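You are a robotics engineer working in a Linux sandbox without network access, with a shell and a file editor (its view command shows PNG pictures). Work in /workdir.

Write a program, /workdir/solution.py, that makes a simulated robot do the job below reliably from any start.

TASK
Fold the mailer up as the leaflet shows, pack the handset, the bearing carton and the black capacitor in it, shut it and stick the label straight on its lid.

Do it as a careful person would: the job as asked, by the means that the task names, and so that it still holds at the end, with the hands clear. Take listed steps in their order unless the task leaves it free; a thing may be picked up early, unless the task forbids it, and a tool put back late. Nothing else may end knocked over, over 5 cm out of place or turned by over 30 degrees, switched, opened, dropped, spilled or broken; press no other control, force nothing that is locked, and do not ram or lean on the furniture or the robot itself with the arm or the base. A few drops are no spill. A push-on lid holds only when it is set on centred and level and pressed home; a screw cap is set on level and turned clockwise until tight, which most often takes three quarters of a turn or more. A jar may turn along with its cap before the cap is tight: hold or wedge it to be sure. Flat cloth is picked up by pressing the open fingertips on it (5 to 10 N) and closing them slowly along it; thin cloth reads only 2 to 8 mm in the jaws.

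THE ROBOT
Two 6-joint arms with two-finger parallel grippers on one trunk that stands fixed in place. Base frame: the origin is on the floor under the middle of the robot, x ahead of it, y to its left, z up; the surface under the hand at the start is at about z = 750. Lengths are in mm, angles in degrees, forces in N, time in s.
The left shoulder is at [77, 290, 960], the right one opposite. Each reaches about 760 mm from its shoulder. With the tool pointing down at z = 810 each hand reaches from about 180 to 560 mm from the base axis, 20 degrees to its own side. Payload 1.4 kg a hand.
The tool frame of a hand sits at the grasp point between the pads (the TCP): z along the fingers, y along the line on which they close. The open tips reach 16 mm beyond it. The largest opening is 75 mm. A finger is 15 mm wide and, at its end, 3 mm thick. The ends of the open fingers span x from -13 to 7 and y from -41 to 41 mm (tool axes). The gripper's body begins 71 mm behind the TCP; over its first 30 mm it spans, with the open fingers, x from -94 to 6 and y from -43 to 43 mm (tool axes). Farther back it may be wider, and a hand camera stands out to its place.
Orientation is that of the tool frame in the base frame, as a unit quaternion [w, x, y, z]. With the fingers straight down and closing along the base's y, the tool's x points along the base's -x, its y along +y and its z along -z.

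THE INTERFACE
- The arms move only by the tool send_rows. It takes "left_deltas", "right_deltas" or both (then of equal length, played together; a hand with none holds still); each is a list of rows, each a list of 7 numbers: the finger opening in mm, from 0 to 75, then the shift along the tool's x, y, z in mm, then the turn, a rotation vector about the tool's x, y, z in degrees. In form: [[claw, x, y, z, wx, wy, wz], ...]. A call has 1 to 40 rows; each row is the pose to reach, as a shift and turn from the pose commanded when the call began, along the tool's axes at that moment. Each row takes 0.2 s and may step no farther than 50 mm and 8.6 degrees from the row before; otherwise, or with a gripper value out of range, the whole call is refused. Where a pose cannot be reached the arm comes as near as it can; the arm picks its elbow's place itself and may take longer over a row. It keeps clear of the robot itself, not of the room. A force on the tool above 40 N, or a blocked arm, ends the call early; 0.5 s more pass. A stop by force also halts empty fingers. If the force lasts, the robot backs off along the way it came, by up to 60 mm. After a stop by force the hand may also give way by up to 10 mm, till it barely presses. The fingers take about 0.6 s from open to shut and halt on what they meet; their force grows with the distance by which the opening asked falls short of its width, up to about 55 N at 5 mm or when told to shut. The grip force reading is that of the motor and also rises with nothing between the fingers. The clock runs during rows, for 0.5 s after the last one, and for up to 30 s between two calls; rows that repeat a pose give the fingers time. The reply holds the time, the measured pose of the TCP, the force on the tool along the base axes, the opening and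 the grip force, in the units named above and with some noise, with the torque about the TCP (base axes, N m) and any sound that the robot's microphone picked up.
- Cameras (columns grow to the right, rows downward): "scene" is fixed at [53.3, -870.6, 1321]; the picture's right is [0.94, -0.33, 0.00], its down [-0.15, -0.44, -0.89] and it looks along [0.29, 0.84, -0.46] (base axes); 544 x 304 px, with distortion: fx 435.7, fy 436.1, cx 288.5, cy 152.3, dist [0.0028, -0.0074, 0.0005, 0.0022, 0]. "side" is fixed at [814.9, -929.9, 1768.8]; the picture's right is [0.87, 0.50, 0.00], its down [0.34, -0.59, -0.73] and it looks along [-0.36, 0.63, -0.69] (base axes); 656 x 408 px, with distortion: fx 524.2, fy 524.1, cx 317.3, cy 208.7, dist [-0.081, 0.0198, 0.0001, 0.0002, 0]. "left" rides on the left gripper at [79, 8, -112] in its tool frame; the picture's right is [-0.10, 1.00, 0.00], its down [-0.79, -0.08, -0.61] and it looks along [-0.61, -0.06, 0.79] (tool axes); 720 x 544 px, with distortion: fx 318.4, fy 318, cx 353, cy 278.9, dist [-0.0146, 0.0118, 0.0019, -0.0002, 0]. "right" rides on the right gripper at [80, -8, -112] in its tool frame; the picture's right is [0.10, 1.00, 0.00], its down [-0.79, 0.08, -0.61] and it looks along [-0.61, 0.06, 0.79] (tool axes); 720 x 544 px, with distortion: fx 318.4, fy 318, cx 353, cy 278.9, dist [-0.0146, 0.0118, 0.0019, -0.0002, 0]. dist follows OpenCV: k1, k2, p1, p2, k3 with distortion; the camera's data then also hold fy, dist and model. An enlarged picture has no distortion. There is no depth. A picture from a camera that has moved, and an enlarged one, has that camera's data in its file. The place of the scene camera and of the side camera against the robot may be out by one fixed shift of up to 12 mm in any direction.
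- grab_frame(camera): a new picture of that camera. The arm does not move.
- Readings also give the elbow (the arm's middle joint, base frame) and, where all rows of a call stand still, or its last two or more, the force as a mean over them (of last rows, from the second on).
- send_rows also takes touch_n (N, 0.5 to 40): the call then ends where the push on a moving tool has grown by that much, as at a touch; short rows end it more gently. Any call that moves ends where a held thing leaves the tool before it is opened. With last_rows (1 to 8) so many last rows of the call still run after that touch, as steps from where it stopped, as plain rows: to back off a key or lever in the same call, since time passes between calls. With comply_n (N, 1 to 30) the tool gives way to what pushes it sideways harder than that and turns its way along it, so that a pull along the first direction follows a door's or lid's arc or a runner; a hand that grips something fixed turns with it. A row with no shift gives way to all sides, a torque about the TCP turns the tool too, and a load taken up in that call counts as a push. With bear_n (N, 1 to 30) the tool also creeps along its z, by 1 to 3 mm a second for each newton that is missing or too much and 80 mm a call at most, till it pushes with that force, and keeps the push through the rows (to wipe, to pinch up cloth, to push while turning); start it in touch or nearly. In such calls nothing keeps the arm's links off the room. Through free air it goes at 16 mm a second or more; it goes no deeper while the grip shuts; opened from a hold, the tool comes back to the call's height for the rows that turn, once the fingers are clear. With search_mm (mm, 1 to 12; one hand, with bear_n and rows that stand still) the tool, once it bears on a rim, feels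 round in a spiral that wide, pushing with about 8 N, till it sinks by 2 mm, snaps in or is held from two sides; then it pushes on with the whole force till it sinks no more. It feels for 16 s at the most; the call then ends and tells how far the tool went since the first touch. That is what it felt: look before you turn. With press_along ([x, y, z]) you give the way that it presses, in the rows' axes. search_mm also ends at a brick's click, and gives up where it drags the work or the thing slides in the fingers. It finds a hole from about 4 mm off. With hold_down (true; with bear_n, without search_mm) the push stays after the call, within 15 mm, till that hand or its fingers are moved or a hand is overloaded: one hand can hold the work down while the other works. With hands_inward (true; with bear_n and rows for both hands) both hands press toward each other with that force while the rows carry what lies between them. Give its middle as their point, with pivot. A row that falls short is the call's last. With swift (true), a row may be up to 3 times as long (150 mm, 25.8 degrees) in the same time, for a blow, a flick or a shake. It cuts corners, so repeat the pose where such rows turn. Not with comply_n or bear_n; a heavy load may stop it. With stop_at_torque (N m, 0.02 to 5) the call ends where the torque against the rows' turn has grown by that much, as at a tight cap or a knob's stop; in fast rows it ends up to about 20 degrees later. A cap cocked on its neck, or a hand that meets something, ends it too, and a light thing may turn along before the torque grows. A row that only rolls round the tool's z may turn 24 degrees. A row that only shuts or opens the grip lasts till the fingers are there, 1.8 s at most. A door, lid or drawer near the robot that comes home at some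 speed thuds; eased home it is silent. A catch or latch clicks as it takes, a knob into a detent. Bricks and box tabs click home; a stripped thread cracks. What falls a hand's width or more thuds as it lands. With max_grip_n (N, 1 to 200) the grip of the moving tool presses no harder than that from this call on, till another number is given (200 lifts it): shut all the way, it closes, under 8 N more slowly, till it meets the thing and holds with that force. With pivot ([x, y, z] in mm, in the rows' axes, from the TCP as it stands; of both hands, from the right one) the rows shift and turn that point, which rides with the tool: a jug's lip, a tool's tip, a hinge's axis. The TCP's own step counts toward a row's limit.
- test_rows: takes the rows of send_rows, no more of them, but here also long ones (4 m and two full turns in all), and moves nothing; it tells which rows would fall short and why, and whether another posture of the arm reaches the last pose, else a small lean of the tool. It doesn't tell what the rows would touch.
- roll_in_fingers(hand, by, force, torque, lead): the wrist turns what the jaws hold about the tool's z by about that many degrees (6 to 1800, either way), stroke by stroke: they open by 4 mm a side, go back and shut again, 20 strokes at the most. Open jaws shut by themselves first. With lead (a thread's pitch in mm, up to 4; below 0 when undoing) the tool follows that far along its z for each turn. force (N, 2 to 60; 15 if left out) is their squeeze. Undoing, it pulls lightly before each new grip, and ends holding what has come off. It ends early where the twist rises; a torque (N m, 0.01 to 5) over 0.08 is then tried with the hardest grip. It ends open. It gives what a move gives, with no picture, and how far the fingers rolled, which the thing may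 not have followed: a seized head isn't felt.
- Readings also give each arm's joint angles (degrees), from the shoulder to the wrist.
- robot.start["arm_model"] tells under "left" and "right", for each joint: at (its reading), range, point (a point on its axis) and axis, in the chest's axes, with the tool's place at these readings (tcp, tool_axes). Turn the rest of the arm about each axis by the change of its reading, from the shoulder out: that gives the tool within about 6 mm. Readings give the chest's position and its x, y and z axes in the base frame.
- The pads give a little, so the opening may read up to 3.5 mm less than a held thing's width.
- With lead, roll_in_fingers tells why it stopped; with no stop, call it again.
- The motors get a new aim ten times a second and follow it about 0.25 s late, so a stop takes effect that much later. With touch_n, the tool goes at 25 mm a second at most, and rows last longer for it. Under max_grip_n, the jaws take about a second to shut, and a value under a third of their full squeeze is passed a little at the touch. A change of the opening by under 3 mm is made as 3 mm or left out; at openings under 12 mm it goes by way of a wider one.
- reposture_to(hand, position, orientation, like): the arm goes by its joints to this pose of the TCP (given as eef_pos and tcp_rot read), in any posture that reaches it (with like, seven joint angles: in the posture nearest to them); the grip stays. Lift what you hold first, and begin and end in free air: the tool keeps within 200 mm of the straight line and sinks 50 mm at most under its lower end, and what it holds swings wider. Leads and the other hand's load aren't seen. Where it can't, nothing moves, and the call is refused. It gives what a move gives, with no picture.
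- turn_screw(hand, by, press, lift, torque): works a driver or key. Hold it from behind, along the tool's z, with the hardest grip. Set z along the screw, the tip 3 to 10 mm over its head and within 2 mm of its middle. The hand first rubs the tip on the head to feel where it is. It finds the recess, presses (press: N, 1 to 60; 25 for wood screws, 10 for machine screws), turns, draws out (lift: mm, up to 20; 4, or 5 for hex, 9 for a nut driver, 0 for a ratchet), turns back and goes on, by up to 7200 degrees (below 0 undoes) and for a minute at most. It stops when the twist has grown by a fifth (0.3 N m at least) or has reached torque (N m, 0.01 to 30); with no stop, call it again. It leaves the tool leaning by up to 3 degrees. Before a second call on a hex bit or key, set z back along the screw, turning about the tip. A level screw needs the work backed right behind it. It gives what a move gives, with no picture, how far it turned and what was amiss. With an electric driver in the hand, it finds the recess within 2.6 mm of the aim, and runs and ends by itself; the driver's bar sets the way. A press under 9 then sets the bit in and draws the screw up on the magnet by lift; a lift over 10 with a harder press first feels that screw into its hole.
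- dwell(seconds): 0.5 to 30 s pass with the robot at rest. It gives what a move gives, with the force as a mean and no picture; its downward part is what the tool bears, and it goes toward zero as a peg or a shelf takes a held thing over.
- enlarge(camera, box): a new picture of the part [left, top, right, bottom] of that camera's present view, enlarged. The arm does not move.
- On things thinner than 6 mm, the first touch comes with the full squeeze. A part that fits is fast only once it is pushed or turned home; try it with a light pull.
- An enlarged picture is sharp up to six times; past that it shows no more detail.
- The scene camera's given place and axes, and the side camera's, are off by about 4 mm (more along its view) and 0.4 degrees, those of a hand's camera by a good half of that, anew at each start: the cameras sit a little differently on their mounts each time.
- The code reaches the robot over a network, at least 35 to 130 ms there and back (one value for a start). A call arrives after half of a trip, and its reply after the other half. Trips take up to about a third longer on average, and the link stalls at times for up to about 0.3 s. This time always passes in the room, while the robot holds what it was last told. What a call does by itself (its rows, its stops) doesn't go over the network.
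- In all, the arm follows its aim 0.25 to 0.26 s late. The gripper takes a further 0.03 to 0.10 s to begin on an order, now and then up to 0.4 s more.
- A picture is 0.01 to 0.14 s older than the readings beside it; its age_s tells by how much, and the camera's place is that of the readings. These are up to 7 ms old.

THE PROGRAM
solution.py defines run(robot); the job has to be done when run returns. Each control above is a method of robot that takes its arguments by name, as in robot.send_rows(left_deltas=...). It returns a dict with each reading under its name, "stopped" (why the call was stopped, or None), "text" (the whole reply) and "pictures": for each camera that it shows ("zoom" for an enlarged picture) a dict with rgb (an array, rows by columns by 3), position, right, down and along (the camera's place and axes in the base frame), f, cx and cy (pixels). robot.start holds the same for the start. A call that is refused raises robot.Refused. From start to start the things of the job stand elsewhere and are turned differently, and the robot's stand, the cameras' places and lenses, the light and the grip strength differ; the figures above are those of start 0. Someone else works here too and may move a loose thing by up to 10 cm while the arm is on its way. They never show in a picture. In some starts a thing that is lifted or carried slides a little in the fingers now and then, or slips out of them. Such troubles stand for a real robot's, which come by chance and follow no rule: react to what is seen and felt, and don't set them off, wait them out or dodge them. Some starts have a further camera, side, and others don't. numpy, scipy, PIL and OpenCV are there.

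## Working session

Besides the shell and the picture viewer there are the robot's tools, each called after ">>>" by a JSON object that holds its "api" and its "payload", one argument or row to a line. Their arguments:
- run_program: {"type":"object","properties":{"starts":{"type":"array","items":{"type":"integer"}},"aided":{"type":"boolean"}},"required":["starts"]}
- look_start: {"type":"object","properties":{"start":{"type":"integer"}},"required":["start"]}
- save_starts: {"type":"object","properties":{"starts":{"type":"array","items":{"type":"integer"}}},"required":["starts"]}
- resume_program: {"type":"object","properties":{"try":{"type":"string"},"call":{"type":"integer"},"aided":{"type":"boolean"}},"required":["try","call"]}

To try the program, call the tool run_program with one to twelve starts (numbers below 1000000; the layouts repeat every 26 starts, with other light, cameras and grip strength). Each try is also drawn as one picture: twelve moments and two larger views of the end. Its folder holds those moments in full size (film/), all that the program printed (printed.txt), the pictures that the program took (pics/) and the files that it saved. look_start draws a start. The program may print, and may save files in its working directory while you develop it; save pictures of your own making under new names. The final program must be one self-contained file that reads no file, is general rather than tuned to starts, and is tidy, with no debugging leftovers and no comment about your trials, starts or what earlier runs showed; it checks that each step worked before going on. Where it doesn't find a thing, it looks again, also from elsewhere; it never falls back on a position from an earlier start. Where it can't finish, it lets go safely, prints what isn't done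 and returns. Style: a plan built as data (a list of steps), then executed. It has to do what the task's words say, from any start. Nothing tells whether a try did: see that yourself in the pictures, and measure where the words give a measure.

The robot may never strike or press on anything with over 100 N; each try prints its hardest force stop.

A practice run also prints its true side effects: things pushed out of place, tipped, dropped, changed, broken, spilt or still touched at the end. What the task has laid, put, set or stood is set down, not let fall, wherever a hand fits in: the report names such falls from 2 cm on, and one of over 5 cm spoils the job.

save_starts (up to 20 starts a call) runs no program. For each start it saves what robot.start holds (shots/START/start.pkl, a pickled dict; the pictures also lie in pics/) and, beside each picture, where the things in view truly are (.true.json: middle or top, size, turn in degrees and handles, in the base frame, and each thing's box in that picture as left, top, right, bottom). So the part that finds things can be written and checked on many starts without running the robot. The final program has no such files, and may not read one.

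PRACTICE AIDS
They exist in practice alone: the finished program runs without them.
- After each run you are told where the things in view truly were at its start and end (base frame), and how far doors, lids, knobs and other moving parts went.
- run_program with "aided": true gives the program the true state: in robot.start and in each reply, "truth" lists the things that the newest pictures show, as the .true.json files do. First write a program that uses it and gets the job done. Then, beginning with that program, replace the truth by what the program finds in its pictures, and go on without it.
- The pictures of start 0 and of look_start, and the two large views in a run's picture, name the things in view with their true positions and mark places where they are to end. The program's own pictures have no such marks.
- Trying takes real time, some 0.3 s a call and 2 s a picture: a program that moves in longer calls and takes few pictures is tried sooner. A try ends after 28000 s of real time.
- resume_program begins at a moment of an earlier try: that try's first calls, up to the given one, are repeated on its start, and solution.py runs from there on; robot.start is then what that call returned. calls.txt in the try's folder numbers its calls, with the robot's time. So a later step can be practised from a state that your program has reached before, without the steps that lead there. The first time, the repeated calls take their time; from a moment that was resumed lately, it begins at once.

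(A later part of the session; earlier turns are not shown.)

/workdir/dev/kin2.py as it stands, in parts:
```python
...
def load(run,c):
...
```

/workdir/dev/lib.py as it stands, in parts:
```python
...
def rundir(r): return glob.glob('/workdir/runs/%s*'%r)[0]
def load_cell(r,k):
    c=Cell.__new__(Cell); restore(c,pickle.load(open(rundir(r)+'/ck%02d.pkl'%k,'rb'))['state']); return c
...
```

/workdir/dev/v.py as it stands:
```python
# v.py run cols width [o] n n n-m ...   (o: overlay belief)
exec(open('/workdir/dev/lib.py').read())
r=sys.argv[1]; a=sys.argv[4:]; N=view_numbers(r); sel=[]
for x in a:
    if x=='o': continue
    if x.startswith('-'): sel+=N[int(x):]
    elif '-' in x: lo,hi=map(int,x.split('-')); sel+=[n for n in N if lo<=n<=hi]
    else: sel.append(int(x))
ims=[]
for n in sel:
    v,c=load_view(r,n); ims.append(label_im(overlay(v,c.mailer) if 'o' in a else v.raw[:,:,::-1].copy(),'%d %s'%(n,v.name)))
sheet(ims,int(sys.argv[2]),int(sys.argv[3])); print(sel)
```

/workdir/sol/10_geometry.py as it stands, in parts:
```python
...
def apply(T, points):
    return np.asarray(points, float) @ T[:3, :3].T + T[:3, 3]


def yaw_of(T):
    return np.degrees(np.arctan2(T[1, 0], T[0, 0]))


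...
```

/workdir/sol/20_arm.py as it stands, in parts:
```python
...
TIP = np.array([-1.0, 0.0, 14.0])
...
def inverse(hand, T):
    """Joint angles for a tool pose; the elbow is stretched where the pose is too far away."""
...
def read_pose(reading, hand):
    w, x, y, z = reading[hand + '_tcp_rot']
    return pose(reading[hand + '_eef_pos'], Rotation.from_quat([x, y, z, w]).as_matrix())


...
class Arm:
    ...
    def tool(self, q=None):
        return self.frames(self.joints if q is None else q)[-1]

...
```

```bash
cd /workdir && python3 dev/v.py 063 4 480 895-999; python3 - <<'E'
exec(open('/workdir/dev/lib.py').read())
for r,k in (('049',38),('063',39)): c=load_cell(r,k); print(c.label[:3,3],yaw_of(c.label),getattr(c,'label_grip',0))
print(apply(c.to_world,(477,-310,837)))
a=c.arms['right']
for n,r in pickle.load(open(rundir('063')+'/log.pkl','rb')):
    q=inverse('right',read_pose(r,'right')); print(n,apply(a.tool(q),TIP),r['right_ft_force'],r['right_gripper_width'],r['right_grip_force'])
E
```

```text
[898, 901, 918, 919, 920, 927, 928, 929, 930, 931]
[ 472. -314.  837.] -0.37500000000000006 0
[ 471.2 -314.   837. ] -0.7500000000000001 (40, -1, 30)
[ 470.7 -312.1  837. ]
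897 [ 406.5 -298.5  914. ] [-0.9, 0.1, -1.0] 0.0 43.1
900 [ 336.2 -227.9  916.3] [1.1, 0.5, -0.1] 0.0 43.2
903 [ 336.1 -227.9  916.2] [1.4, -0.1, -0.3] 0.0 43.1
905 [ 336.1 -228.   916.2] [1.5, 0.2, -0.7] 0.0 43.8
907 [ 409.4 -348.3  834.5] [-1.0, -1.2, 1.6] 30.0 0.1
909 [ 407.8 -348.2  832.9] [-0.2, -0.1, -0.3] 30.0 0.1
911 [ 440.4 -349.5  851.3] [-0.2, 0.2, -1.3] 30.0 0.0
913 [ 440.7 -348.7  851.2] [-0.7, -1.5, 0.5] 0.0 44.7
915 [ 432.1 -349.2  855.2] [5.4, 1.3, -13.2] 0.2 44.8
917 [ 402.1 -348.4  874.5] [5.8, -0.1, -16.9] 0.2 45.4
922 [409.6  18.2 903.3] [-3.3, -3.2, 0.4] 0.0 44.6
924 [409.1  19.3 903.7] [-0.1, -0.6, -0.6] 0.0 44.4
926 [410.   20.4 905.4] [-0.3, -0.6, -1.6] 0.0 44.9
```

View /workdir/dev/m.png

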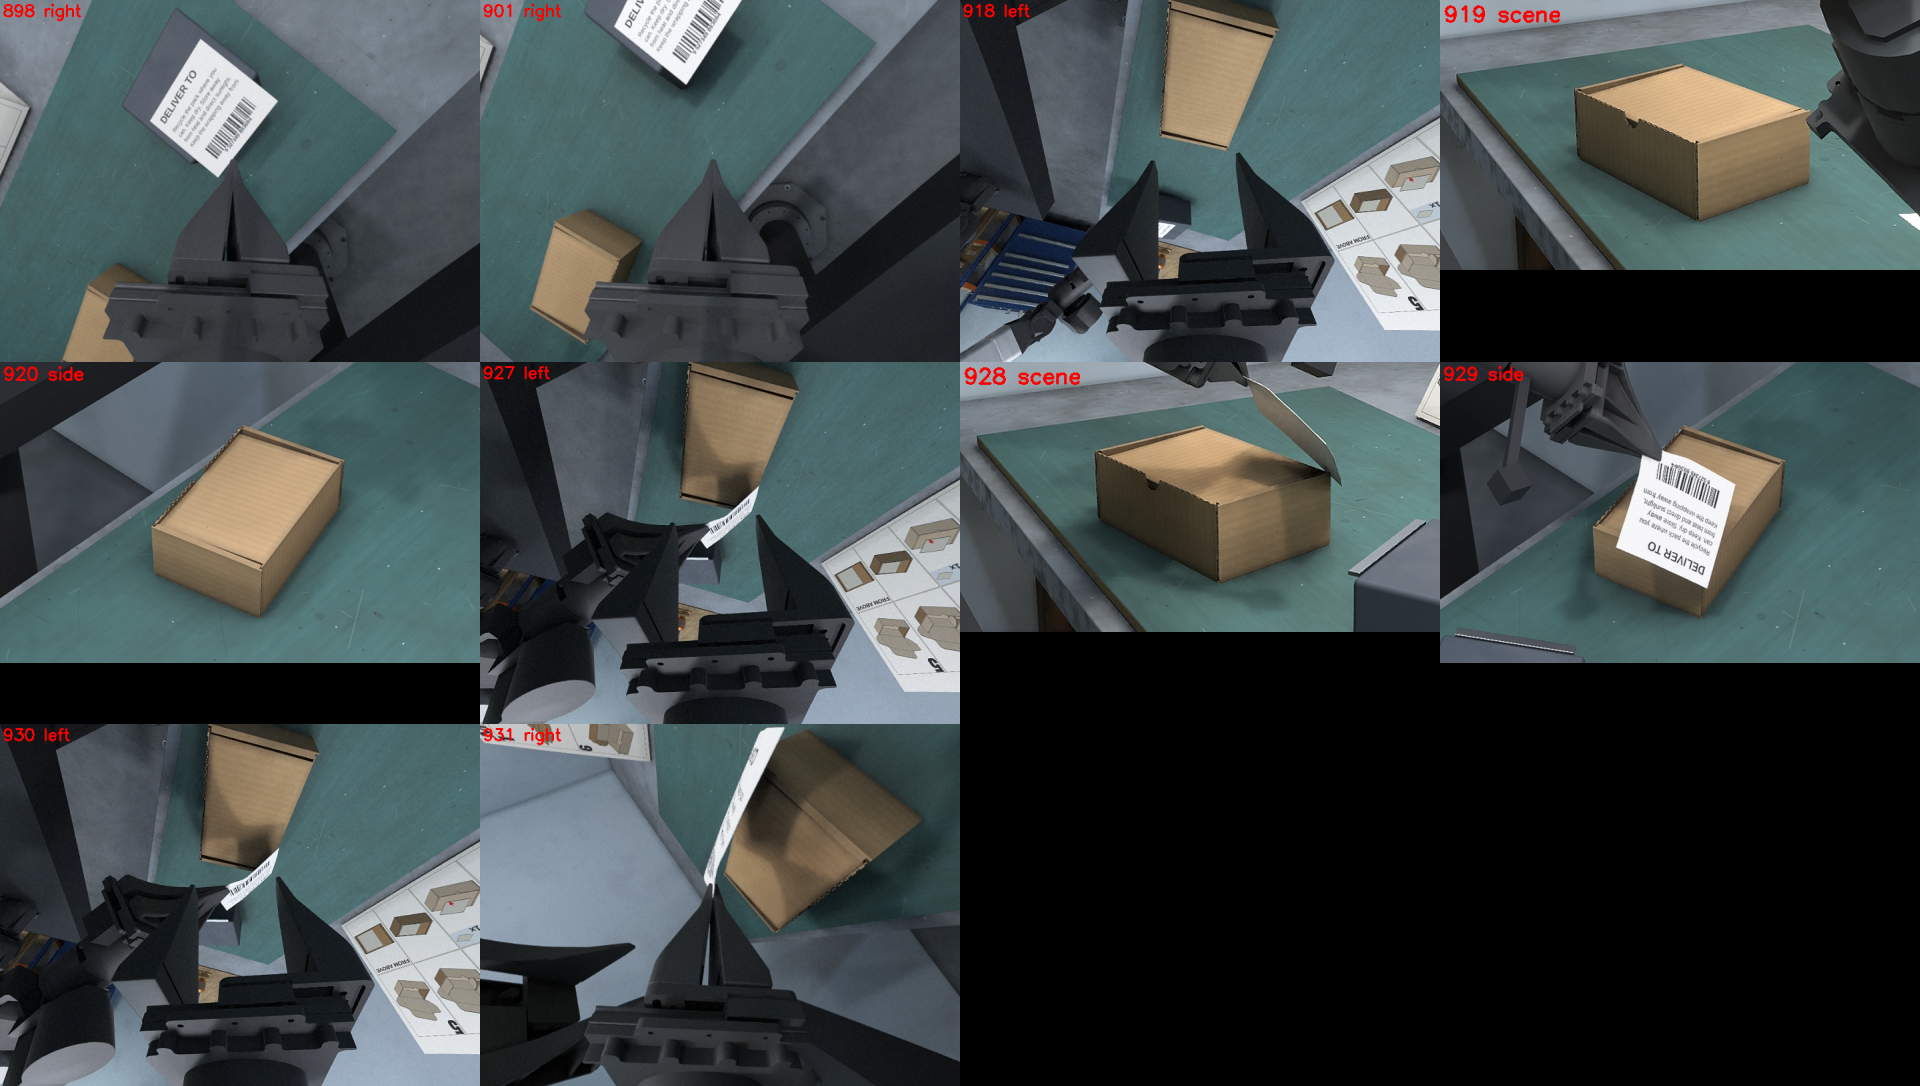

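```bash
cd /workdir && for r in 053 054 055 056 057 058 059 060 061; do echo "#### $r"; awk '/^RESUME=/{f=1} f' runs/${r}_start4/solution.py | awk '/^def zoom/{s=1} /^def (take|tab|peel|lay|probe)|^Y |^H,|^PLAN/{s=0} !s' | grep -v "^$\|^STOP\|lab(cell" | head -14 | cut -c1-170; grep -v "^==\|^   \[" runs/${r}_start4/printed.txt | head -7 | sed 's/ y-90 t0 \[762.0, 837.0\]//' | cut -c1-200; done
```

```text
#### 053
RESUME=('049', 38)
def take(cell):
    L = cell.label[:3, 3]; R = ry(35) @ [[0, 0, 1], [1, 0, 0], [0, 1, 0]]
    G = at(L + (-38, 0, 0), R)
    cell.travel('right', pose((-30, 0, 5)) @ G, 25)
    cell.travel('left', cell.vantage('left', cell.label[:3, 3] + (-20, 0, 20), 330, heading=-90, lean=70))
    cell.glide('right', [G], speed=40); cell.settle('right')
    cell.grip('right', 0, 25, 1.2)
    for x, z, p in ((-34, 14, 0), (-28, 21, 0), (-22, 26, 0), (-15, 30, 0), (-8, 34, 0), (0, 38, 0), (0, 55, 0), (0, 100, 0), (0, 100, -15), (0, 100, -27)):
        insist(cell, 'right', at(L + (x, 0, z), ry(p) @ R), ZERO, 25, wait=0.4)
PLAN[37:] = [('x', None), ('take', take)]
  around   label [ 470.7 -312.1  837. ] y-90 t0 [836.0, 838.0]| feeder [ 503.7 -312.1  799. ]| tip [ 433.9 -314.   836.4] miss [0.  0.  0.5] [-1.4 -0.7  0.7] 25.0
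  shut     label [ 470.7 -312.1  846. ] y-90 t0 [836.0, 856.0]| feeder [ 503.7 -312.1  799. ]| tip [ 437.9 -313.5  848.2] miss [ -4.   -0.5 -11.3] [-8.  -0.3  5.7] 0.2
  p-34_14  label [ 470.7 -312.1  847. ] y-90 t0 [836.0, 857.0]| feeder [ 503.7 -312.1  799. ]| tip [ 437.8 -313.4  850.4] miss [ 0.1 -0.6  0.6] [ 0.7  0.3 -2.9] 0.2
  p-28_21  label [ 470.7 -312.1  847. ] y-90 t0 [836.0, 858.0]| feeder [ 503.7 -312.1  799. ]| tip [ 438.4 -312.9  850.9] miss [ 5.5 -1.   7. ] [-0.9  0.3 -2.5] 0.2
  p-22_26  label [ 470.7 -312.1  847. ] y-90 t0 [836.0, 858.0]| feeder [ 503.7 -312.1  799. ]| tip [ 439.1 -312.7  851.4] miss [10.8 -1.3 11.5] [-5.5 -0.2  0.5] 0.2
  p-15_30  label [ 470.7 -312.1  847. ] y-90 t0 [836.0, 859.0]| feeder [ 503.7 -312.1  799. ]| tip [ 439.8 -312.6  850.9] miss [17.1 -1.4 16. ] [-15.3  -1.    6.3] 0.5
  p-8_34   label [ 471.7 -312.1  848. ] y-90 t0 [836.0, 859.0]| feeder [ 504.7 -312.1  799. ]| tip [ 441.2 -312.5  850.6] miss [22.7 -1.5 20.3] [-17.1  -2.9   7. ] 0.5
#### 054
RESUME=('049', 38)
def take(cell):
    L = cell.label[:3, 3]; R = ry(35) @ [[0, 0, 1], [1, 0, 0], [0, 1, 0]]
    G = at(L + (-38, 0, 0), R)
    cell.travel('right', pose((-30, 0, 5)) @ G, 25)
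    cell.travel('left', cell.vantage('left', cell.label[:3, 3] + (-20, 0, 20), 330, heading=-90, lean=70))
    cell.glide('right', [G], speed=40); cell.settle('right')
    cell.grip('right', 0, 25, 1.2)
    for p in (35, 45, 55, 62, 69, 76, 83):
        insist(cell, 'right', grip_at(cell, p), ZERO, 25, wait=0.4)
    insist(cell, 'right', at(L + (-25, 0, 60), ry(20) @ R), ZERO, 40, wait=0.4)
    for p in (0, -15, -27):
        insist(cell, 'right', at(L + (-25, 0, 100), ry(p) @ R), ZERO, 40, wait=0.4)
PLAN[37:] = [('x', None), ('take', take)]
  p35      label [ 470.7 -312.1  847. ] y-90 t0 [836.0, 857.0]| feeder [ 503.7 -312.1  799. ]| tip [ 439.3 -313.9  849.2] miss [-0.7  0.1 -0.6] [ 3.3 -0.7 -4. ] 0.2
  p45      label [ 470.7 -312.1  849. ] y-90 t0 [836.0, 861.0]| feeder [ 503.7 -312.1  799. ]| tip [ 440.8 -313.6  852. ] miss [ 0.1 -0.2 -0.7] [ 0.9 -1.2 -1.5] 0.2
  p55      label [ 470.7 -312.1  851. ] y-90 t0 [836.0, 865.0]| feeder [ 503.7 -312.1  799. ]| tip [ 443.2 -313.3  853.9] miss [ 0.4 -0.5 -0.4] [-2.4  0.5  2.8] 0.2
  p62      label [ 470.7 -312.1  852. ] y-90 t0 [836.0, 867.0]| feeder [ 503.7 -312.1  799. ]| tip [ 445.2 -313.3  855.8] miss [ 0.5 -0.5 -0.9] [-2.1 -0.6 -0.1] 0.2
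  p69      label [ 470.7 -312.1  853. ] y-90 t0 [836.0, 869.0]| feeder [ 503.7 -312.1  799. ]| tip [ 447.3 -313.2  857.2] miss [ 0.6 -0.7 -1.4] [-1.3 -0.6  0.3] 0.2
  p76      label [ 470.7 -312.1  853. ] y-90 t0 [836.0, 870.0]| feeder [ 503.7 -312.1  799. ]| tip [ 449.9 -313.3  858.3] miss [ 0.4 -0.6 -1.6] [-2.4 -0.4  0.6] 0.2
  p83      label [ 470.7 -312.1  854. ] y-90 t0 [836.0, 871.0]| feeder [ 503.7 -312.1  799. ]| tip [ 452.5 -313.3  859.1] miss [ 0.3 -0.5 -2. ] [-2.7 -0.6  0.5] 0.2
#### 055
RESUME=('049', 38)
def take(cell):
    L = cell.label[:3, 3]; R = ry(35) @ [[0, 0, 1], [1, 0, 0], [0, 1, 0]]
    G = at(L + (-38, 0, 0), R)
    cell.travel('right', pose((-30, 0, 5)) @ G, 25)
    cell.travel('left', cell.vantage('left', cell.label[:3, 3] + (-20, 0, 20), 330, heading=-90, lean=70))
    cell.glide('right', [G], speed=40); cell.settle('right')
    cell.grip('right', 0, 25, 1.2)
    cell.glide('right', [grip_at(cell, p) for p in (35, 55, 75)], ZERO, 40)
    def free():
        c = {t['name']: np.array(t['centre']) for t in cell.robot.truth}
        return abs(c['label feeder'][0] - c['label'][0] - 33) > 4
    for p, dx, dz in ((75, 6, 2), (75, 12, 4), (75, 18, 6), (75, 25, 8), (90, 0, 0), (100, 0, 0), (108, 0, 0), (108, 8, 8), (108, 16, 16), (108, 25, 25)):
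        insist(cell, 'right', pose((dx, 0, dz)) @ grip_at(cell, p), ZERO, 40, wait=0.2)
  p75_6    label [ 470.7 -312.1  853. ] y-90 t0 [836.0, 870.0]| feeder [ 503.7 -312.1  799. ]| tip [ 450.1 -312.9  858.9] miss [ 5.9 -1.  -0.4] [-3.4  0.6  1.2] 0.5
  p75_12   label [ 470.7 -312.1  853. ] y-90 t0 [836.0, 870.0]| feeder [ 503.7 -312.1  799. ]| tip [ 450.8 -312.7  859.1] miss [11.2 -1.2  1.5] [-4.4 -0.6  1.4] 0.5
  p75_18   label [ 470.7 -312.1  853. ] y-90 t0 [836.0, 871.0]| feeder [ 503.7 -312.1  799. ]| tip [ 451.3 -312.7  859.2] miss [16.7 -1.2  3.3] [-4.6 -0.5  1.9] 0.5
  p75_25   label [ 470.7 -312.1  853. ] y-90 t0 [836.0, 871.0]| feeder [ 503.7 -312.1  799. ]| tip [ 452.3 -312.4  859. ] miss [22.6 -1.5  5.6] [-5.3 -0.6  0.5] 0.5
  p90_0    label [ 470.7 -312.1  854. ] y-90 t0 [836.0, 871.0]| feeder [ 503.7 -312.1  799. ]| tip [ 454.6 -313.3  859.6] miss [ 0.6 -0.6 -2.4] [-4.4 -0.5 -0.2] 0.5
  p100_0   label [ 470.7 -312.1  853. ] y-90 t0 [836.0, 871.0]| feeder [ 503.7 -312.1  799. ]| tip [ 457.4 -313.   860.1] miss [ 1.3 -0.9 -3.1] [-3.1  0.2  0.7] 0.5
  p108_0   label [ 470.7 -312.1  853. ] y-90 t0 [836.0, 869.0]| feeder [ 503.7 -312.1  799. ]| tip [ 463.2 -313.5  858.3] miss [-1.6 -0.4 -2. ] [-17.7   1.9   8.4] 0.2
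#### 056
RESUME=('049', 38)
def take(cell):
    L = cell.label[:3, 3]; R = ry(35) @ [[0, 0, 1], [1, 0, 0], [0, 1, 0]]
    G = at(L + (-38, 0, 0), R)
    cell.travel('right', pose((-30, 0, 5)) @ G, 25)
    cell.travel('left', cell.vantage('left', cell.label[:3, 3] + (-20, 0, 20), 330, heading=-90, lean=70))
    cell.glide('right', [G], speed=40); cell.settle('right')
    cell.grip('right', 0, 200, 1.2)
    cell.glide('right', [grip_at(cell, p) for p in (35, 55, 75)], ZERO, 40)
    def free():
        c = {t['name']: np.array(t['centre']) for t in cell.robot.truth}
        return abs(c['label feeder'][0] - c['label'][0] - 33) > 4
    for p, dx, dz, tw in ((88, 0, 6, 0), (88, 0, 12, 0), (88, 4, 18, 0), (88, 10, 26, 0), (80, 0, 0, 0), (80, 0, 0, 6), (80, 0, 0, 12), (80, 0, 0, 20), (80, 10, 3, 20), (
        T = grip_at(cell, p)
  p88_0_6_0 label [ 471.7 -312.1  854. ] y-90 t0 [836.0, 871.0]| feeder [ 504.7 -312.1  799. ]| tip [ 454.7 -313.3  863.6] miss [-0.2 -0.6 -0.3] [-2.3 -0.2  0.2] 0.0
  p88_0_12_0 label [ 471.7 -312.1  854. ] y-90 t0 [836.0, 871.0]| feeder [ 504.7 -312.1  799. ]| tip [ 454.1 -313.5  865.4] miss [ 0.4 -0.4  3.9] [-1.9  0.2 -2.6] 0.0
  p88_4_18_0 label [ 471.7 -312.1  854. ] y-90 t0 [836.0, 871.0]| feeder [ 504.7 -312.1  799. ]| tip [ 455.  -313.9  866.4] miss [3.6 0.1 8.9] [-2.6  0.2 -1.9] 0.0
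  p88_10_26_0 label [ 471.7 -312.1  854. ] y-90 t0 [836.0, 871.0]| feeder [ 504.7 -312.1  799. ]| tip [ 456.2 -313.6  868.6] miss [ 8.4 -0.3 14.7] [-3.1 -0.1 -3.4] 0.0
  p80_0_0_0 label [ 471.7 -312.1  853. ] y-90 t0 [836.0, 871.0]| feeder [ 504.7 -312.1  799. ]| tip [ 450.9 -314.6  867.5] miss [  0.8   0.8 -10.6] [-0.3  0.3  3.9] 0.0
  p80_0_0_6 label [ 471.7 -312.1  853. ] y-90 t0 [836.0, 871.0]| feeder [ 504.7 -312.1  799. ]| tip [ 451.2 -313.1  867. ] miss [  0.5  -0.8 -10.1] [-4.8  1.   4.9] 0.0
  p80_0_0_12 label [ 471.7 -312.1  854. ] y-90 t0 [836.0, 871.0]| feeder [ 504.7 -312.1  799. ]| tip [ 451.5 -313.1  867.1] miss [  0.2  -0.7 -10.1] [-3.   0.9  3.9] 1.0
#### 057
RESUME=('049', 38)
Y = 36
def grip_at(cell, pitch):
    return cell.label @ about((-16.7, 0, 0), ry(pitch)) @ at((-37, Y, 0), np.array([[0, 0, 1], [1, 0, 0], [0, 1, 0.]]))
def take(cell):
    L = cell.label[:3, 3]; R = ry(25) @ [[0, 0, 1], [1, 0, 0], [0, 1, 0]]
    G = at(L + (-37, Y, 0), R)
    cell.travel('right', pose((-30, 0, 5)) @ G, 25)
    cell.travel('left', cell.vantage('left', cell.label[:3, 3] + (-20, 0, 20), 330, heading=-90, lean=70))
    cell.glide('right', [G], speed=40); cell.settle('right')
    cell.grip('right', 0, 25, 1.2)
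    def free():
        c = {t['name']: np.array(t['centre']) for t in cell.robot.truth}
        return abs(c['label feeder'][0] - c['label'][0] - 33) > 4
  p25_0_0  label [ 470.7 -312.1  837. ] y-90 t0 [836.0, 838.0]| feeder [ 503.7 -312.1  799. ]| tip [ 437.2 -278.9  848. ] miss [-0.1  1.2 -2.5] [ 0.3 -1.1 -1.5] 0.0
  p25_0_10 label [ 470.7 -312.1  837. ] y-90 t0 [836.0, 838.0]| feeder [ 503.7 -312.1  799. ]| tip [ 438.  -278.8  857.5] miss [-0.9  1.  -1.9] [ 0.1 -1.1 -1.5] 0.0
  p25_3_20 label [ 470.7 -312.1  837. ] y-90 t0 [836.0, 838.0]| feeder [ 503.7 -312.1  799. ]| tip [ 440.1 -278.3  867.1] miss [-0.   0.6 -1.6] [ 0.4  0.  -1. ] 0.0
  p45_0_0  label [ 470.7 -312.1  837. ] y-90 t0 [836.0, 838.0]| feeder [ 503.7 -312.1  799. ]| tip [ 441.1 -278.1  852. ] miss [-0.   0.3 -0.8] [ 0.  -0.4 -1.6] 0.0
  p45_3_10 label [ 470.7 -312.1  837. ] y-90 t0 [836.0, 838.0]| feeder [ 503.7 -312.1  799. ]| tip [ 443.3 -278.3  860.7] miss [0.8 0.5 0.5] [-0.9 -0.6 -1. ] 0.0
  p45_8_22 label [ 470.7 -312.1  837. ] y-90 t0 [836.0, 838.0]| feeder [ 503.7 -312.1  799. ]| tip [ 448.5 -278.7  872.6] miss [0.6 0.9 0.7] [ 0.3  0.2 -1.4] 0.0
  p70_0_0  label [ 470.7 -312.1  837. ] y-90 t0 [836.0, 838.0]| feeder [ 503.7 -312.1  799. ]| tip [ 447.8 -278.3  854.2] miss [0.7 0.4 1.8] [-1.9 -0.9 -0.1] 0.0
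#### 058
RESUME=('049', 38)
def take(cell):
    L = cell.label[:3, 3]; R = ry(14) @ rz(15) @ [[0, 0, 1], [1, 0, 0], [0, 1, 0]]
    R = ry(25) @ [[0, 0, 1], [1, 0, 0], [0, 1, 0]]
    for Y in (36, -36, 18):
        G = at(L + (-37, Y, -14), R)
        cell.travel('right', pose((-35, 0, 0)) @ G, 0)
        if Y == 36: cell.travel('left', cell.vantage('left', cell.label[:3, 3] + (-20, 0, 20), 330, heading=-90, lean=70))
        cell.glide('right', [pose((0, 0, -4)) @ G], speed=40); cell.settle('right')
        for dz in (0, 10, 18, 28):
            insist(cell, 'right', pose((dz / 8, 0, dz)) @ G, ZERO, 20, wait=0.2)
        cell.glide('right', [pose((-40, 0, 28)) @ G], speed=60)
PLAN[37:] = [('x', None), ('take', take)]
  y36_0    label [ 470.7 -312.1  837. ] y-90 t0 [836.0, 838.0]| feeder [ 503.7 -312.1  799. ]| tip [ 434.2 -277.6  823.1] miss [ 0.8 -0.4 -0.1] [ 0.5 -0.4 -2.3] 0.0
  y36_10   label [ 470.7 -312.1  841. ] y-90 t0 [836.0, 845.0]| feeder [ 503.7 -312.1  799. ]| tip [ 435.2 -278.   834.3] miss [ 1.   0.  -1.3] [-0.2  0.7  0.2] 0.0
  y36_18   label [ 470.7 -312.1  845. ] y-90 t0 [836.0, 853.0]| feeder [ 503.7 -312.1  799. ]| tip [ 437.5 -278.3  842.9] miss [-0.3  0.4 -2. ] [-1.5 -0.2 -1.3] 0.0
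  y36_28   label [ 470.7 -312.1  849. ] y-90 t0 [836.0, 861.0]| feeder [ 503.7 -312.1  799. ]| tip [ 438.8 -277.8  851. ] miss [-0.3 -0.2 -0. ] [-0.5  0.2 -2.6] 0.0
  y-36_0   label [ 470.7 -312.1  837. ] y-90 t0 [836.0, 838.0]| feeder [ 503.7 -312.1  799. ]| tip [ 434.1 -349.5  822.8] miss [ 0.8 -0.5  0.1] [ 0.9 -0.7 -1.9] 0.0
  y-36_10  label [ 470.7 -312.1  840. ] y-90 t0 [836.0, 844.0]| feeder [ 503.7 -312.1  799. ]| tip [ 435.3 -349.8  833.2] miss [ 0.9 -0.2 -0.3] [ 0.9  0.1 -2.7] 0.0
  y-36_18  label [ 470.7 -312.1  845. ] y-90 t0 [836.0, 853.0]| feeder [ 503.7 -312.1  799. ]| tip [ 437.8 -350.6  843.1] miss [-0.6  0.6 -2.2] [ 0.5 -1.  -0.8] 0.0
#### 059
RESUME=('049', 38)
Y = 36
def grip_at(cell, pitch):
    return cell.label @ about((-16.7, 0, 0), ry(pitch)) @ at((-35, Y, 0), np.array([[0, 0, 1], [1, 0, 0], [0, 1, 0.]]))
def take(cell):
    L = cell.label[:3, 3]; R = ry(25) @ [[0, 0, 1], [1, 0, 0], [0, 1, 0]]
    G = at(L + (-37, Y, 0), R)
    cell.travel('right', pose((-30, 0, 5)) @ G, 25)
    cell.travel('left', cell.vantage('left', cell.label[:3, 3] + (-20, 0, 20), 330, heading=-90, lean=70))
    cell.glide('right', [G, grip_at(cell, 25)], speed=40); cell.settle('right')
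    cell.grip('right', 0, 7, 1.6)
    cell.grip('right', 0, 25, 0.4)
    def free():
        c = {t['name']: np.array(t['centre']) for t in cell.robot.truth}
  around   label [ 470.7 -312.1  837. ] y-90 t0 [836.0, 838.0]| feeder [ 503.7 -312.1  799. ]| tip [ 442.3 -278.9  850.4] miss [-3.4  1.1 -5.8] [-0.8  1.6  4.1] 24.7
  shut     label [ 470.7 -312.1  837. ] y-90 t0 [836.0, 838.0]| feeder [ 503.7 -312.1  799. ]| tip [ 436.8 -277.5  839.8] miss [ 2.1 -0.3  4.9] [ 0.1 -0.7  1.3] 0.0
  p25_0_10 label [ 470.7 -312.1  837. ] y-90 t0 [836.0, 838.0]| feeder [ 503.7 -312.1  799. ]| tip [ 439.3 -277.9  855.7] miss [-0.4  0.1 -1. ] [ 0.1 -0.5 -0.9] 0.0
  p25_4_20 label [ 470.7 -312.1  837. ] y-90 t0 [836.0, 838.0]| feeder [ 503.7 -312.1  799. ]| tip [ 442.7 -277.6  865.7] miss [ 0.2 -0.2 -1. ] [ 0.4  0.  -1. ] 0.0
  p25_10_32 label [ 470.7 -312.1  837. ] y-90 t0 [836.0, 838.0]| feeder [ 503.7 -312.1  799. ]| tip [ 448.2 -277.9  877.4] miss [ 0.7  0.2 -0.8] [-0.6  0.  -2. ] 0.0
  p25_18_45 label [ 470.7 -312.1  837. ] y-90 t0 [836.0, 838.0]| feeder [ 503.7 -312.1  799. ]| tip [ 456.  -278.1  891.1] miss [ 0.9  0.3 -1.5] [ 0.6  0.2 -2.4] 0.0
  p45_0_0  label [ 470.7 -312.1  837. ] y-90 t0 [836.0, 838.0]| feeder [ 503.7 -312.1  799. ]| tip [ 442.8 -278.7  849.7] miss [-0.3  0.9  0.1] [-1.1 -0.7 -0.1] 0.0
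#### 060
RESUME=('049', 38)
Y = 36
def grip_at(cell, pitch):
    return cell.label @ about((-16.7, 0, 0), ry(pitch)) @ at((-35, Y, 0), np.array([[0, 0, 1], [1, 0, 0], [0, 1, 0.]]))
def take(cell):
    L = cell.label[:3, 3]; R = ry(25) @ [[0, 0, 1], [1, 0, 0], [0, 1, 0]]
    G = at(L + (-37, Y, -3), R)
    cell.travel('right', pose((-32, 0, 0)) @ G, 30)
    cell.travel('left', cell.vantage('left', cell.label[:3, 3] + (-20, 0, 20), 330, heading=-90, lean=70))
    tipinfo(cell, 'right'); cell.settle('right'); cell.glide('right', [G, grip_at(cell, 25)], speed=40); cell.settle('right')
    cell.grip('right', 0, 7, 1.6)
    cell.grip('right', 0, 25, 0.4)
    def free():
        c = {t['name']: np.array(t['centre']) for t in cell.robot.truth}
  around   label [ 470.7 -312.1  837. ] y-90 t0 [836.0, 838.0]| feeder [ 503.7 -312.1  799. ]| tip [ 432.5 -278.2  850. ] miss [ 6.4  0.4 -5.3] [-4.6 -2.2  6.3] 29.3
  shut     label [ 470.7 -312.1  837. ] y-90 t0 [836.0, 838.0]| feeder [ 503.7 -312.1  799. ]| tip [ 427.4 -277.5  837. ] miss [11.5 -0.3  7.7] [-1.1 -2.   5.7] 0.0
  p25_0_10 label [ 470.7 -312.1  837. ] y-90 t0 [836.0, 838.0]| feeder [ 503.7 -312.1  799. ]| tip [ 439.6 -278.5  856.5] miss [-0.7  0.7 -1.8] [-1.1  0.9 -2.7] 0.0
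  p25_4_20 label [ 470.7 -312.1  837. ] y-90 t0 [836.0, 838.0]| feeder [ 503.7 -312.1  799. ]| tip [ 442.8 -278.1  866.5] miss [ 0.1  0.4 -1.8] [-0.3  0.2 -1.2] 0.0
  p25_10_32 label [ 470.7 -312.1  837. ] y-90 t0 [836.0, 838.0]| feeder [ 503.7 -312.1  799. ]| tip [ 449.2 -278.   877.8] miss [-0.3  0.2 -1.2] [-0.1  0.  -0.8] 0.0
  p25_18_45 label [ 470.7 -312.1  837. ] y-90 t0 [836.0, 838.0]| feeder [ 503.7 -312.1  799. ]| tip [ 455.9 -278.2  889.8] miss [ 1.   0.5 -0.1] [-0.2 -0.5 -1.5] 0.0
  p45_0_0  label [ 470.7 -312.1  837. ] y-90 t0 [836.0, 838.0]| feeder [ 503.7 -312.1  799. ]| tip [ 442.  -278.4  848.2] miss [0.5 0.6 1.7] [-1.4 -0.1 -0.4] 0.0
#### 061
RESUME=('049', 38)
Y = 36
def grip_at(cell, pitch):
    return cell.label @ about((-16.7, 0, 0), ry(pitch)) @ at((-35, Y, 0), np.array([[0, 0, 1], [1, 0, 0], [0, 1, 0.]]))
def take(cell):
    L = cell.label[:3, 3]; R = ry(40) @ [[0, 0, 1], [1, 0, 0], [0, 1, 0]]
    G = at(L + (-37, Y, -3), R)
    cell.travel('right', pose((-32, 0, 0)) @ G, 30)
    cell.travel('left', cell.vantage('left', cell.label[:3, 3] + (-20, 0, 20), 330, heading=-90, lean=70))
    tipinfo(cell, 'right'); cell.settle('right'); cell.glide('right', [G, grip_at(cell, 40)], speed=40); cell.settle('right')
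    cell.grip('right', 0, 7, 1.6)
    cell.grip('right', 0, 25, 0.4)
    def free():
        c = {t['name']: np.array(t['centre']) for t in cell.robot.truth}
  around   label [ 470.7 -312.1  843. ] y-90 t0 [836.0, 850.0]| feeder [ 503.7 -312.1  799. ]| tip [ 444.6 -278.5  852.3] miss [-3.2  0.7 -3.6] [ 2.2 -1.1 -0.8] 30.0
  shut     label [ 471.7 -311.1  848. ] y-91 t0 [836.0, 860.0]| feeder [ 504.7 -311.1  799. ] y-91 t0 [762.0, 837.0]| tip [ 441.6 -277.1  850.2] miss [-0.2 -0.7 -1.6] [-2.4 -0.5  0.4] 0.2
  p40_0_10 label [ 471.7 -312.1  853. ] y-91 t16 [836.0, 869.0]| feeder [ 504.7 -311.1  799. ] y-91 t0 [762.0, 837.0]| tip [ 441.5 -278.2  859.1] miss [-0.1  0.4 -0.4] [ 0.6 -1.  -1.7] 0.2
  p40_4_20 label [ 471.7 -313.1  855. ] y-91 t24 [836.0, 873.0]| feeder [ 504.7 -311.1  799. ] y-91 t0 [762.0, 837.0]| tip [ 441.7 -279.2  863.8] miss [3.7 1.4 4.9] [ 0.  -0.3 -2.6] 0.2
  p40_10_32 label [ 477.7 -316.1  862. ] y-92 t27 [837.0, 888.0]| feeder [ 504.7 -311.1  799. ] y-91 t0 [762.0, 837.0]| tip [ 449.6 -280.2  878.4] miss [1.8 2.4 2.3] [ 0.7 -0.8 -0.7] 0.2
  end      label [ 477.7 -316.1  862. ] y-92 t27 [837.0, 888.0]| feeder [ 504.7 -311.1  799. ] y-91 t0 [762.0, 837.0]| tip [ 449.6 -280.2  878.4] miss [1.8 2.4 2.3] [ 0.7 -0.8 -0.7] 0.2
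```

```bash
cd /workdir && wc -l sol/*.py dev/*.py exp/*.py | tail -60 && cat sol/86_label.py && cat sol/90_plan.py
```

```text
    66 sol/82_pack.py
   125 sol/84_shut.py
   100 sol/86_label.py
    43 sol/90_plan.py
    18 dev/arm0.py
    19 dev/col.py
    91 dev/dry.py
    13 dev/dry2.py
    31 dev/ff.py
    15 dev/geo.py
    84 dev/harness.py
    20 dev/kin1.py
    34 dev/kin2.py
    24 dev/kin3.py
     7 dev/lg.py
    36 dev/lib.py
    14 dev/mont.py
    53 dev/pnp.py
    25 dev/probe.py
    35 dev/probe2.py
    23 dev/probe3.py
    11 dev/probe4.py
    10 dev/probe5.py
    22 dev/rect.py
     7 dev/shots.py
    27 dev/stiff.py
    13 dev/summ.py
     5 dev/t1.py
    20 dev/t2.py
     5 dev/t3.py
     6 dev/t4.py
    27 dev/t5.py
    13 dev/t6.py
     5 dev/t7.py
    18 dev/t8.py
    10 dev/tips.py
    12 dev/v.py
     9 dev/z.py
    21 exp/e1.py
    10 exp/e10.py
    12 exp/e11.py
    18 exp/e12.py
    22 exp/e13.py
    26 exp/e2.py
    26 exp/e20.py
    38 exp/e21.py
    22 exp/e22.py
    34 exp/e23.py
     9 exp/e24.py
    15 exp/e3.py
    13 exp/e4.py
    23 exp/e5.py
    13 exp/e6.py
    27 exp/e7.py
    30 exp/e8.py
    23 exp/e9.py
    21 exp/lablib.py
    21 exp/p1.py
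     6 exp/s1.py
  3456 total
# ---------------------------------------------------------------------------- the label

LABEL_ON_LID = (173.5, -19)
LABEL_BEND = np.array([-LABEL / 6, 0, 0])      # the label bends up here, about where it leaves its feeder
LABEL_TAIL = LABEL / 2 - LABEL_BEND[0]
LABEL_DROOP = 15


def label_place(cell):
    """Where the label is to lie, turned as on its feeder."""
    return pose(cell.mailer.point('lid', *LABEL_ON_LID, -CARD / 2), rz(cell.mailer.yaw()))


def corner_grip(pitch, flip, heading, x=-35, y=-35):
    """The tool on the label's near right corner, which is bent up by a pitch, in the label's frame."""
    return about(LABEL_BEND, ry(pitch)) @ at((x, y, 0), rz(heading) @ [[0, 0, 1], [flip, 0, 0], [0, flip, 0]])


def hanging_label(frame, pitch, droop, twist):
    """The corners of a label whose near part is held at a pitch."""
    edges = [(-LABEL / 2, pitch, 0), (LABEL_BEND[0], 0, 0), (LABEL / 2, pitch + droop, twist)]
    return np.array([apply(frame @ about(LABEL_BEND, ry(angle + s * more)), (x, s * LABEL / 2, 0))
                     for x, angle, more in edges for s in (1, -1)])


def laying(place, slope):
    """The label's frame while its far edge is on its place and the rest still slopes."""
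    return place @ pose((LABEL_TAIL * (1 - np.cos(np.radians(slope))) - slope / 14, 0, LABEL_TAIL * np.sin(np.radians(slope))))


def plan_labelling(cell):
    """The grip that serves both to peel the label and to lay it, and the poses before, under and at its corner."""
    grips = list(product((34, 40, 48, 56), (1, -1), range(0, 76, 15)))
    place = label_place(cell)
    frames = [pose(shift) @ cell.label for shift in ((-30, 0, -12), (0, 0, -10), ZERO, (12, 0, 45), (0, 0, 85))]
    frames += [raised(laying(place, 55), 14), place]
    scenes = [cell.obstacles('right', without=('other hand', 'label'))] * len(frames)
    poses = cell.choose('right', grips, lambda grip, k: frames[k] @ corner_grip(*grip), scenes, [30, 30, 30, 0, 0, 0, 10],
                        penalties=np.array([abs(pitch - 40) / 4 + abs(heading - 30) / 10 for pitch, _, heading in grips]))
    return min(grips, key=lambda grip: gap(place @ corner_grip(*grip), poses[-1])[1]), poses[:5]


def peel_label(cell):
    """Pinch the label's overhanging corner and lift it off the feeder."""
    find_label(cell)
    cell.label_grip, (before, under, corner, peeled, clear) = plan_labelling(cell)
    place = label_place(cell)
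    over = [pose((0, 30, height)) @ place @ corner_grip(*cell.label_grip) for height in (0, 60, 120)]
    cell.travel('left', cell.vantage('left', place[:3, 3] + 25 * UP, 290, cell.mailer.yaw() - 100, 32, beside=swept_by(cell, 'right', over)))
    cell.travel('right', before, 30)
    cell.settle('right', 2, 1)
    cell.glide('right', [under, corner], speed=40)
    cell.grip('right', 0, PINCH_FORCE, 1.0)
    insist(cell, 'right', peeled, ZERO, 25)
    insist(cell, 'right', clear, ZERO, 60)
    cell.look(['left'], {'lid': 2}, (4, 4, 0.3, 0.2, 0.2, 2))


def measure_label(cell):
    """How the label truly hangs in the fingers: the grip, and the slope of its free part."""
    (pitch, flip, *held), tool, views = (*cell.label_grip, -35, -35)[:5], cell.arms['right'].tool(), [cell.view('left')]
    guess, doubt = np.array([*held, LABEL_DROOP, 3], float), np.array([5, 5, 5, 6, 4])
    match = lambda p: match_solid(views, 'thing', hanging_label(tool @ inv(corner_grip(pitch, flip, *p[:3])), pitch, *p[3:]))
    found, _ = climb(lambda p: match(p) - 0.004 * np.sum(((p - guess) / doubt) ** 2), guess, doubt, 5)
    print('   label', found, match(found))
    if match(found) < 0.45:
        raise Trouble('the label is not in the fingers')
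    return (pitch, flip, *found[:3]), pitch + found[3]


def lay_label(cell):
    """Set the label's far edge on the lid and let the rest down after it."""
    place, slope = label_place(cell), cell.label_grip[0] + LABEL_DROOP
    for _ in range(2):
        insist(cell, 'right', raised(laying(place, slope), 16) @ corner_grip(*cell.label_grip), ZERO, 90)
        cell.settle('right')
        cell.label_grip, slope = measure_label(cell)
    grip = corner_grip(*cell.label_grip)
    for angle in spaced(slope, 1, 12):
        insist(cell, 'right', laying(place, angle) @ grip, None, 30)
    snap(cell, 'laid', ('left',))
    let_go(cell, 'right', 12, 50)
    snap(cell, 'released', ('left',))


def press_label(cell):
    """Press the label on all over, from its far edge to its near one."""
    watch(cell, 'left', 60)
    place = label_place(cell)
    spots = apply(place, corners((33, 0, -33), (-33, 0, 33), (0,)))
    rotations = leaning(cell, (0, 15, 30))
    poses = cell.choose('right', rotations, lambda R, k: standing(spots[k], R), [cell.obstacles('right')] * len(spots),
                        penalties=np.array([10 * (1 + R[2, 2]) for R in rotations]))
    cell.travel('right', raised(poses[0], 30), 0)
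    for T in poses:
        cell.glide('right', [raised(T, 14), T, T], [ZERO, ZERO, -7 * UP], 70, wait=0.2)
        tipinfo(cell, 'right')
        lift_off(cell, 'right', 14)
    watch(cell, 'right')
    snap(cell, 'pressed', ('left', 'right', 'scene'))
# ---------------------------------------------------------------------------- the plan

PLAN = [
    ('find the blank', find_mailer),
    ('calibrate the arms', calibrate_arms),
    ('find the items and the label', survey),
    ('slide the blank to the edge', slide_to_edge),
    ('tip the blank', tip_blank),
    ('take the wing', take_wing),
    ('bend the front wall', bend_front_wall),
    ('carry the blank', carry_blank),
    ('bend the back wall', bend_back_wall),
    ('raise the back wall', raise_back_wall),
    ('raise the front wall', raise_front_wall),
    ('hold the box', hold_box, 'right'),
    ('fold the left back ear in', fold_ear, 'left', 'back'),
    ('fold the left front ear in', fold_ear, 'left', 'front'),
    ('square the back wall', square_back_wall, 'left'),
    ('roll the left wall in', roll_side, 'left'),
    ('let go of the box', release_box, 'right'),
    ('hold the box', hold_box, 'left'),
    ('shift the box', shift_box),
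    ('fold the right back ear in', fold_ear, 'right', 'back'),
    ('fold the right front ear in', fold_ear, 'right', 'front'),
    ('roll the right wall in', roll_side, 'right'),
    ('let go of the box', release_box, 'left'),
    ('clear the way', park, 'right'),
    *((f'pack the {name}', pack, name) for name in PLACES),
    ('look at the box', look_at_box),
    ('hold the lid', hold_lid, 'left', 'left wing'),
    ('fold the tuck in', fold_flap, 'right', 'tuck'),
    ('fold the right wing in', fold_flap, 'right', 'right wing'),
    ('let go of the lid', release_lid, 'left'),
    ('hold the lid', hold_lid, 'right', 'tuck'),
    ('fold the left wing in', fold_flap, 'left', 'left wing'),
    ('let go of the lid', release_lid, 'right'),
    ('lower the lid', lower_lid),
    ('shut the lid', shut_lid),
    ('x', None),
    ('peel the label', peel_label),
    ('lay the label', lay_label),
    ('press the label', press_label),
]
```

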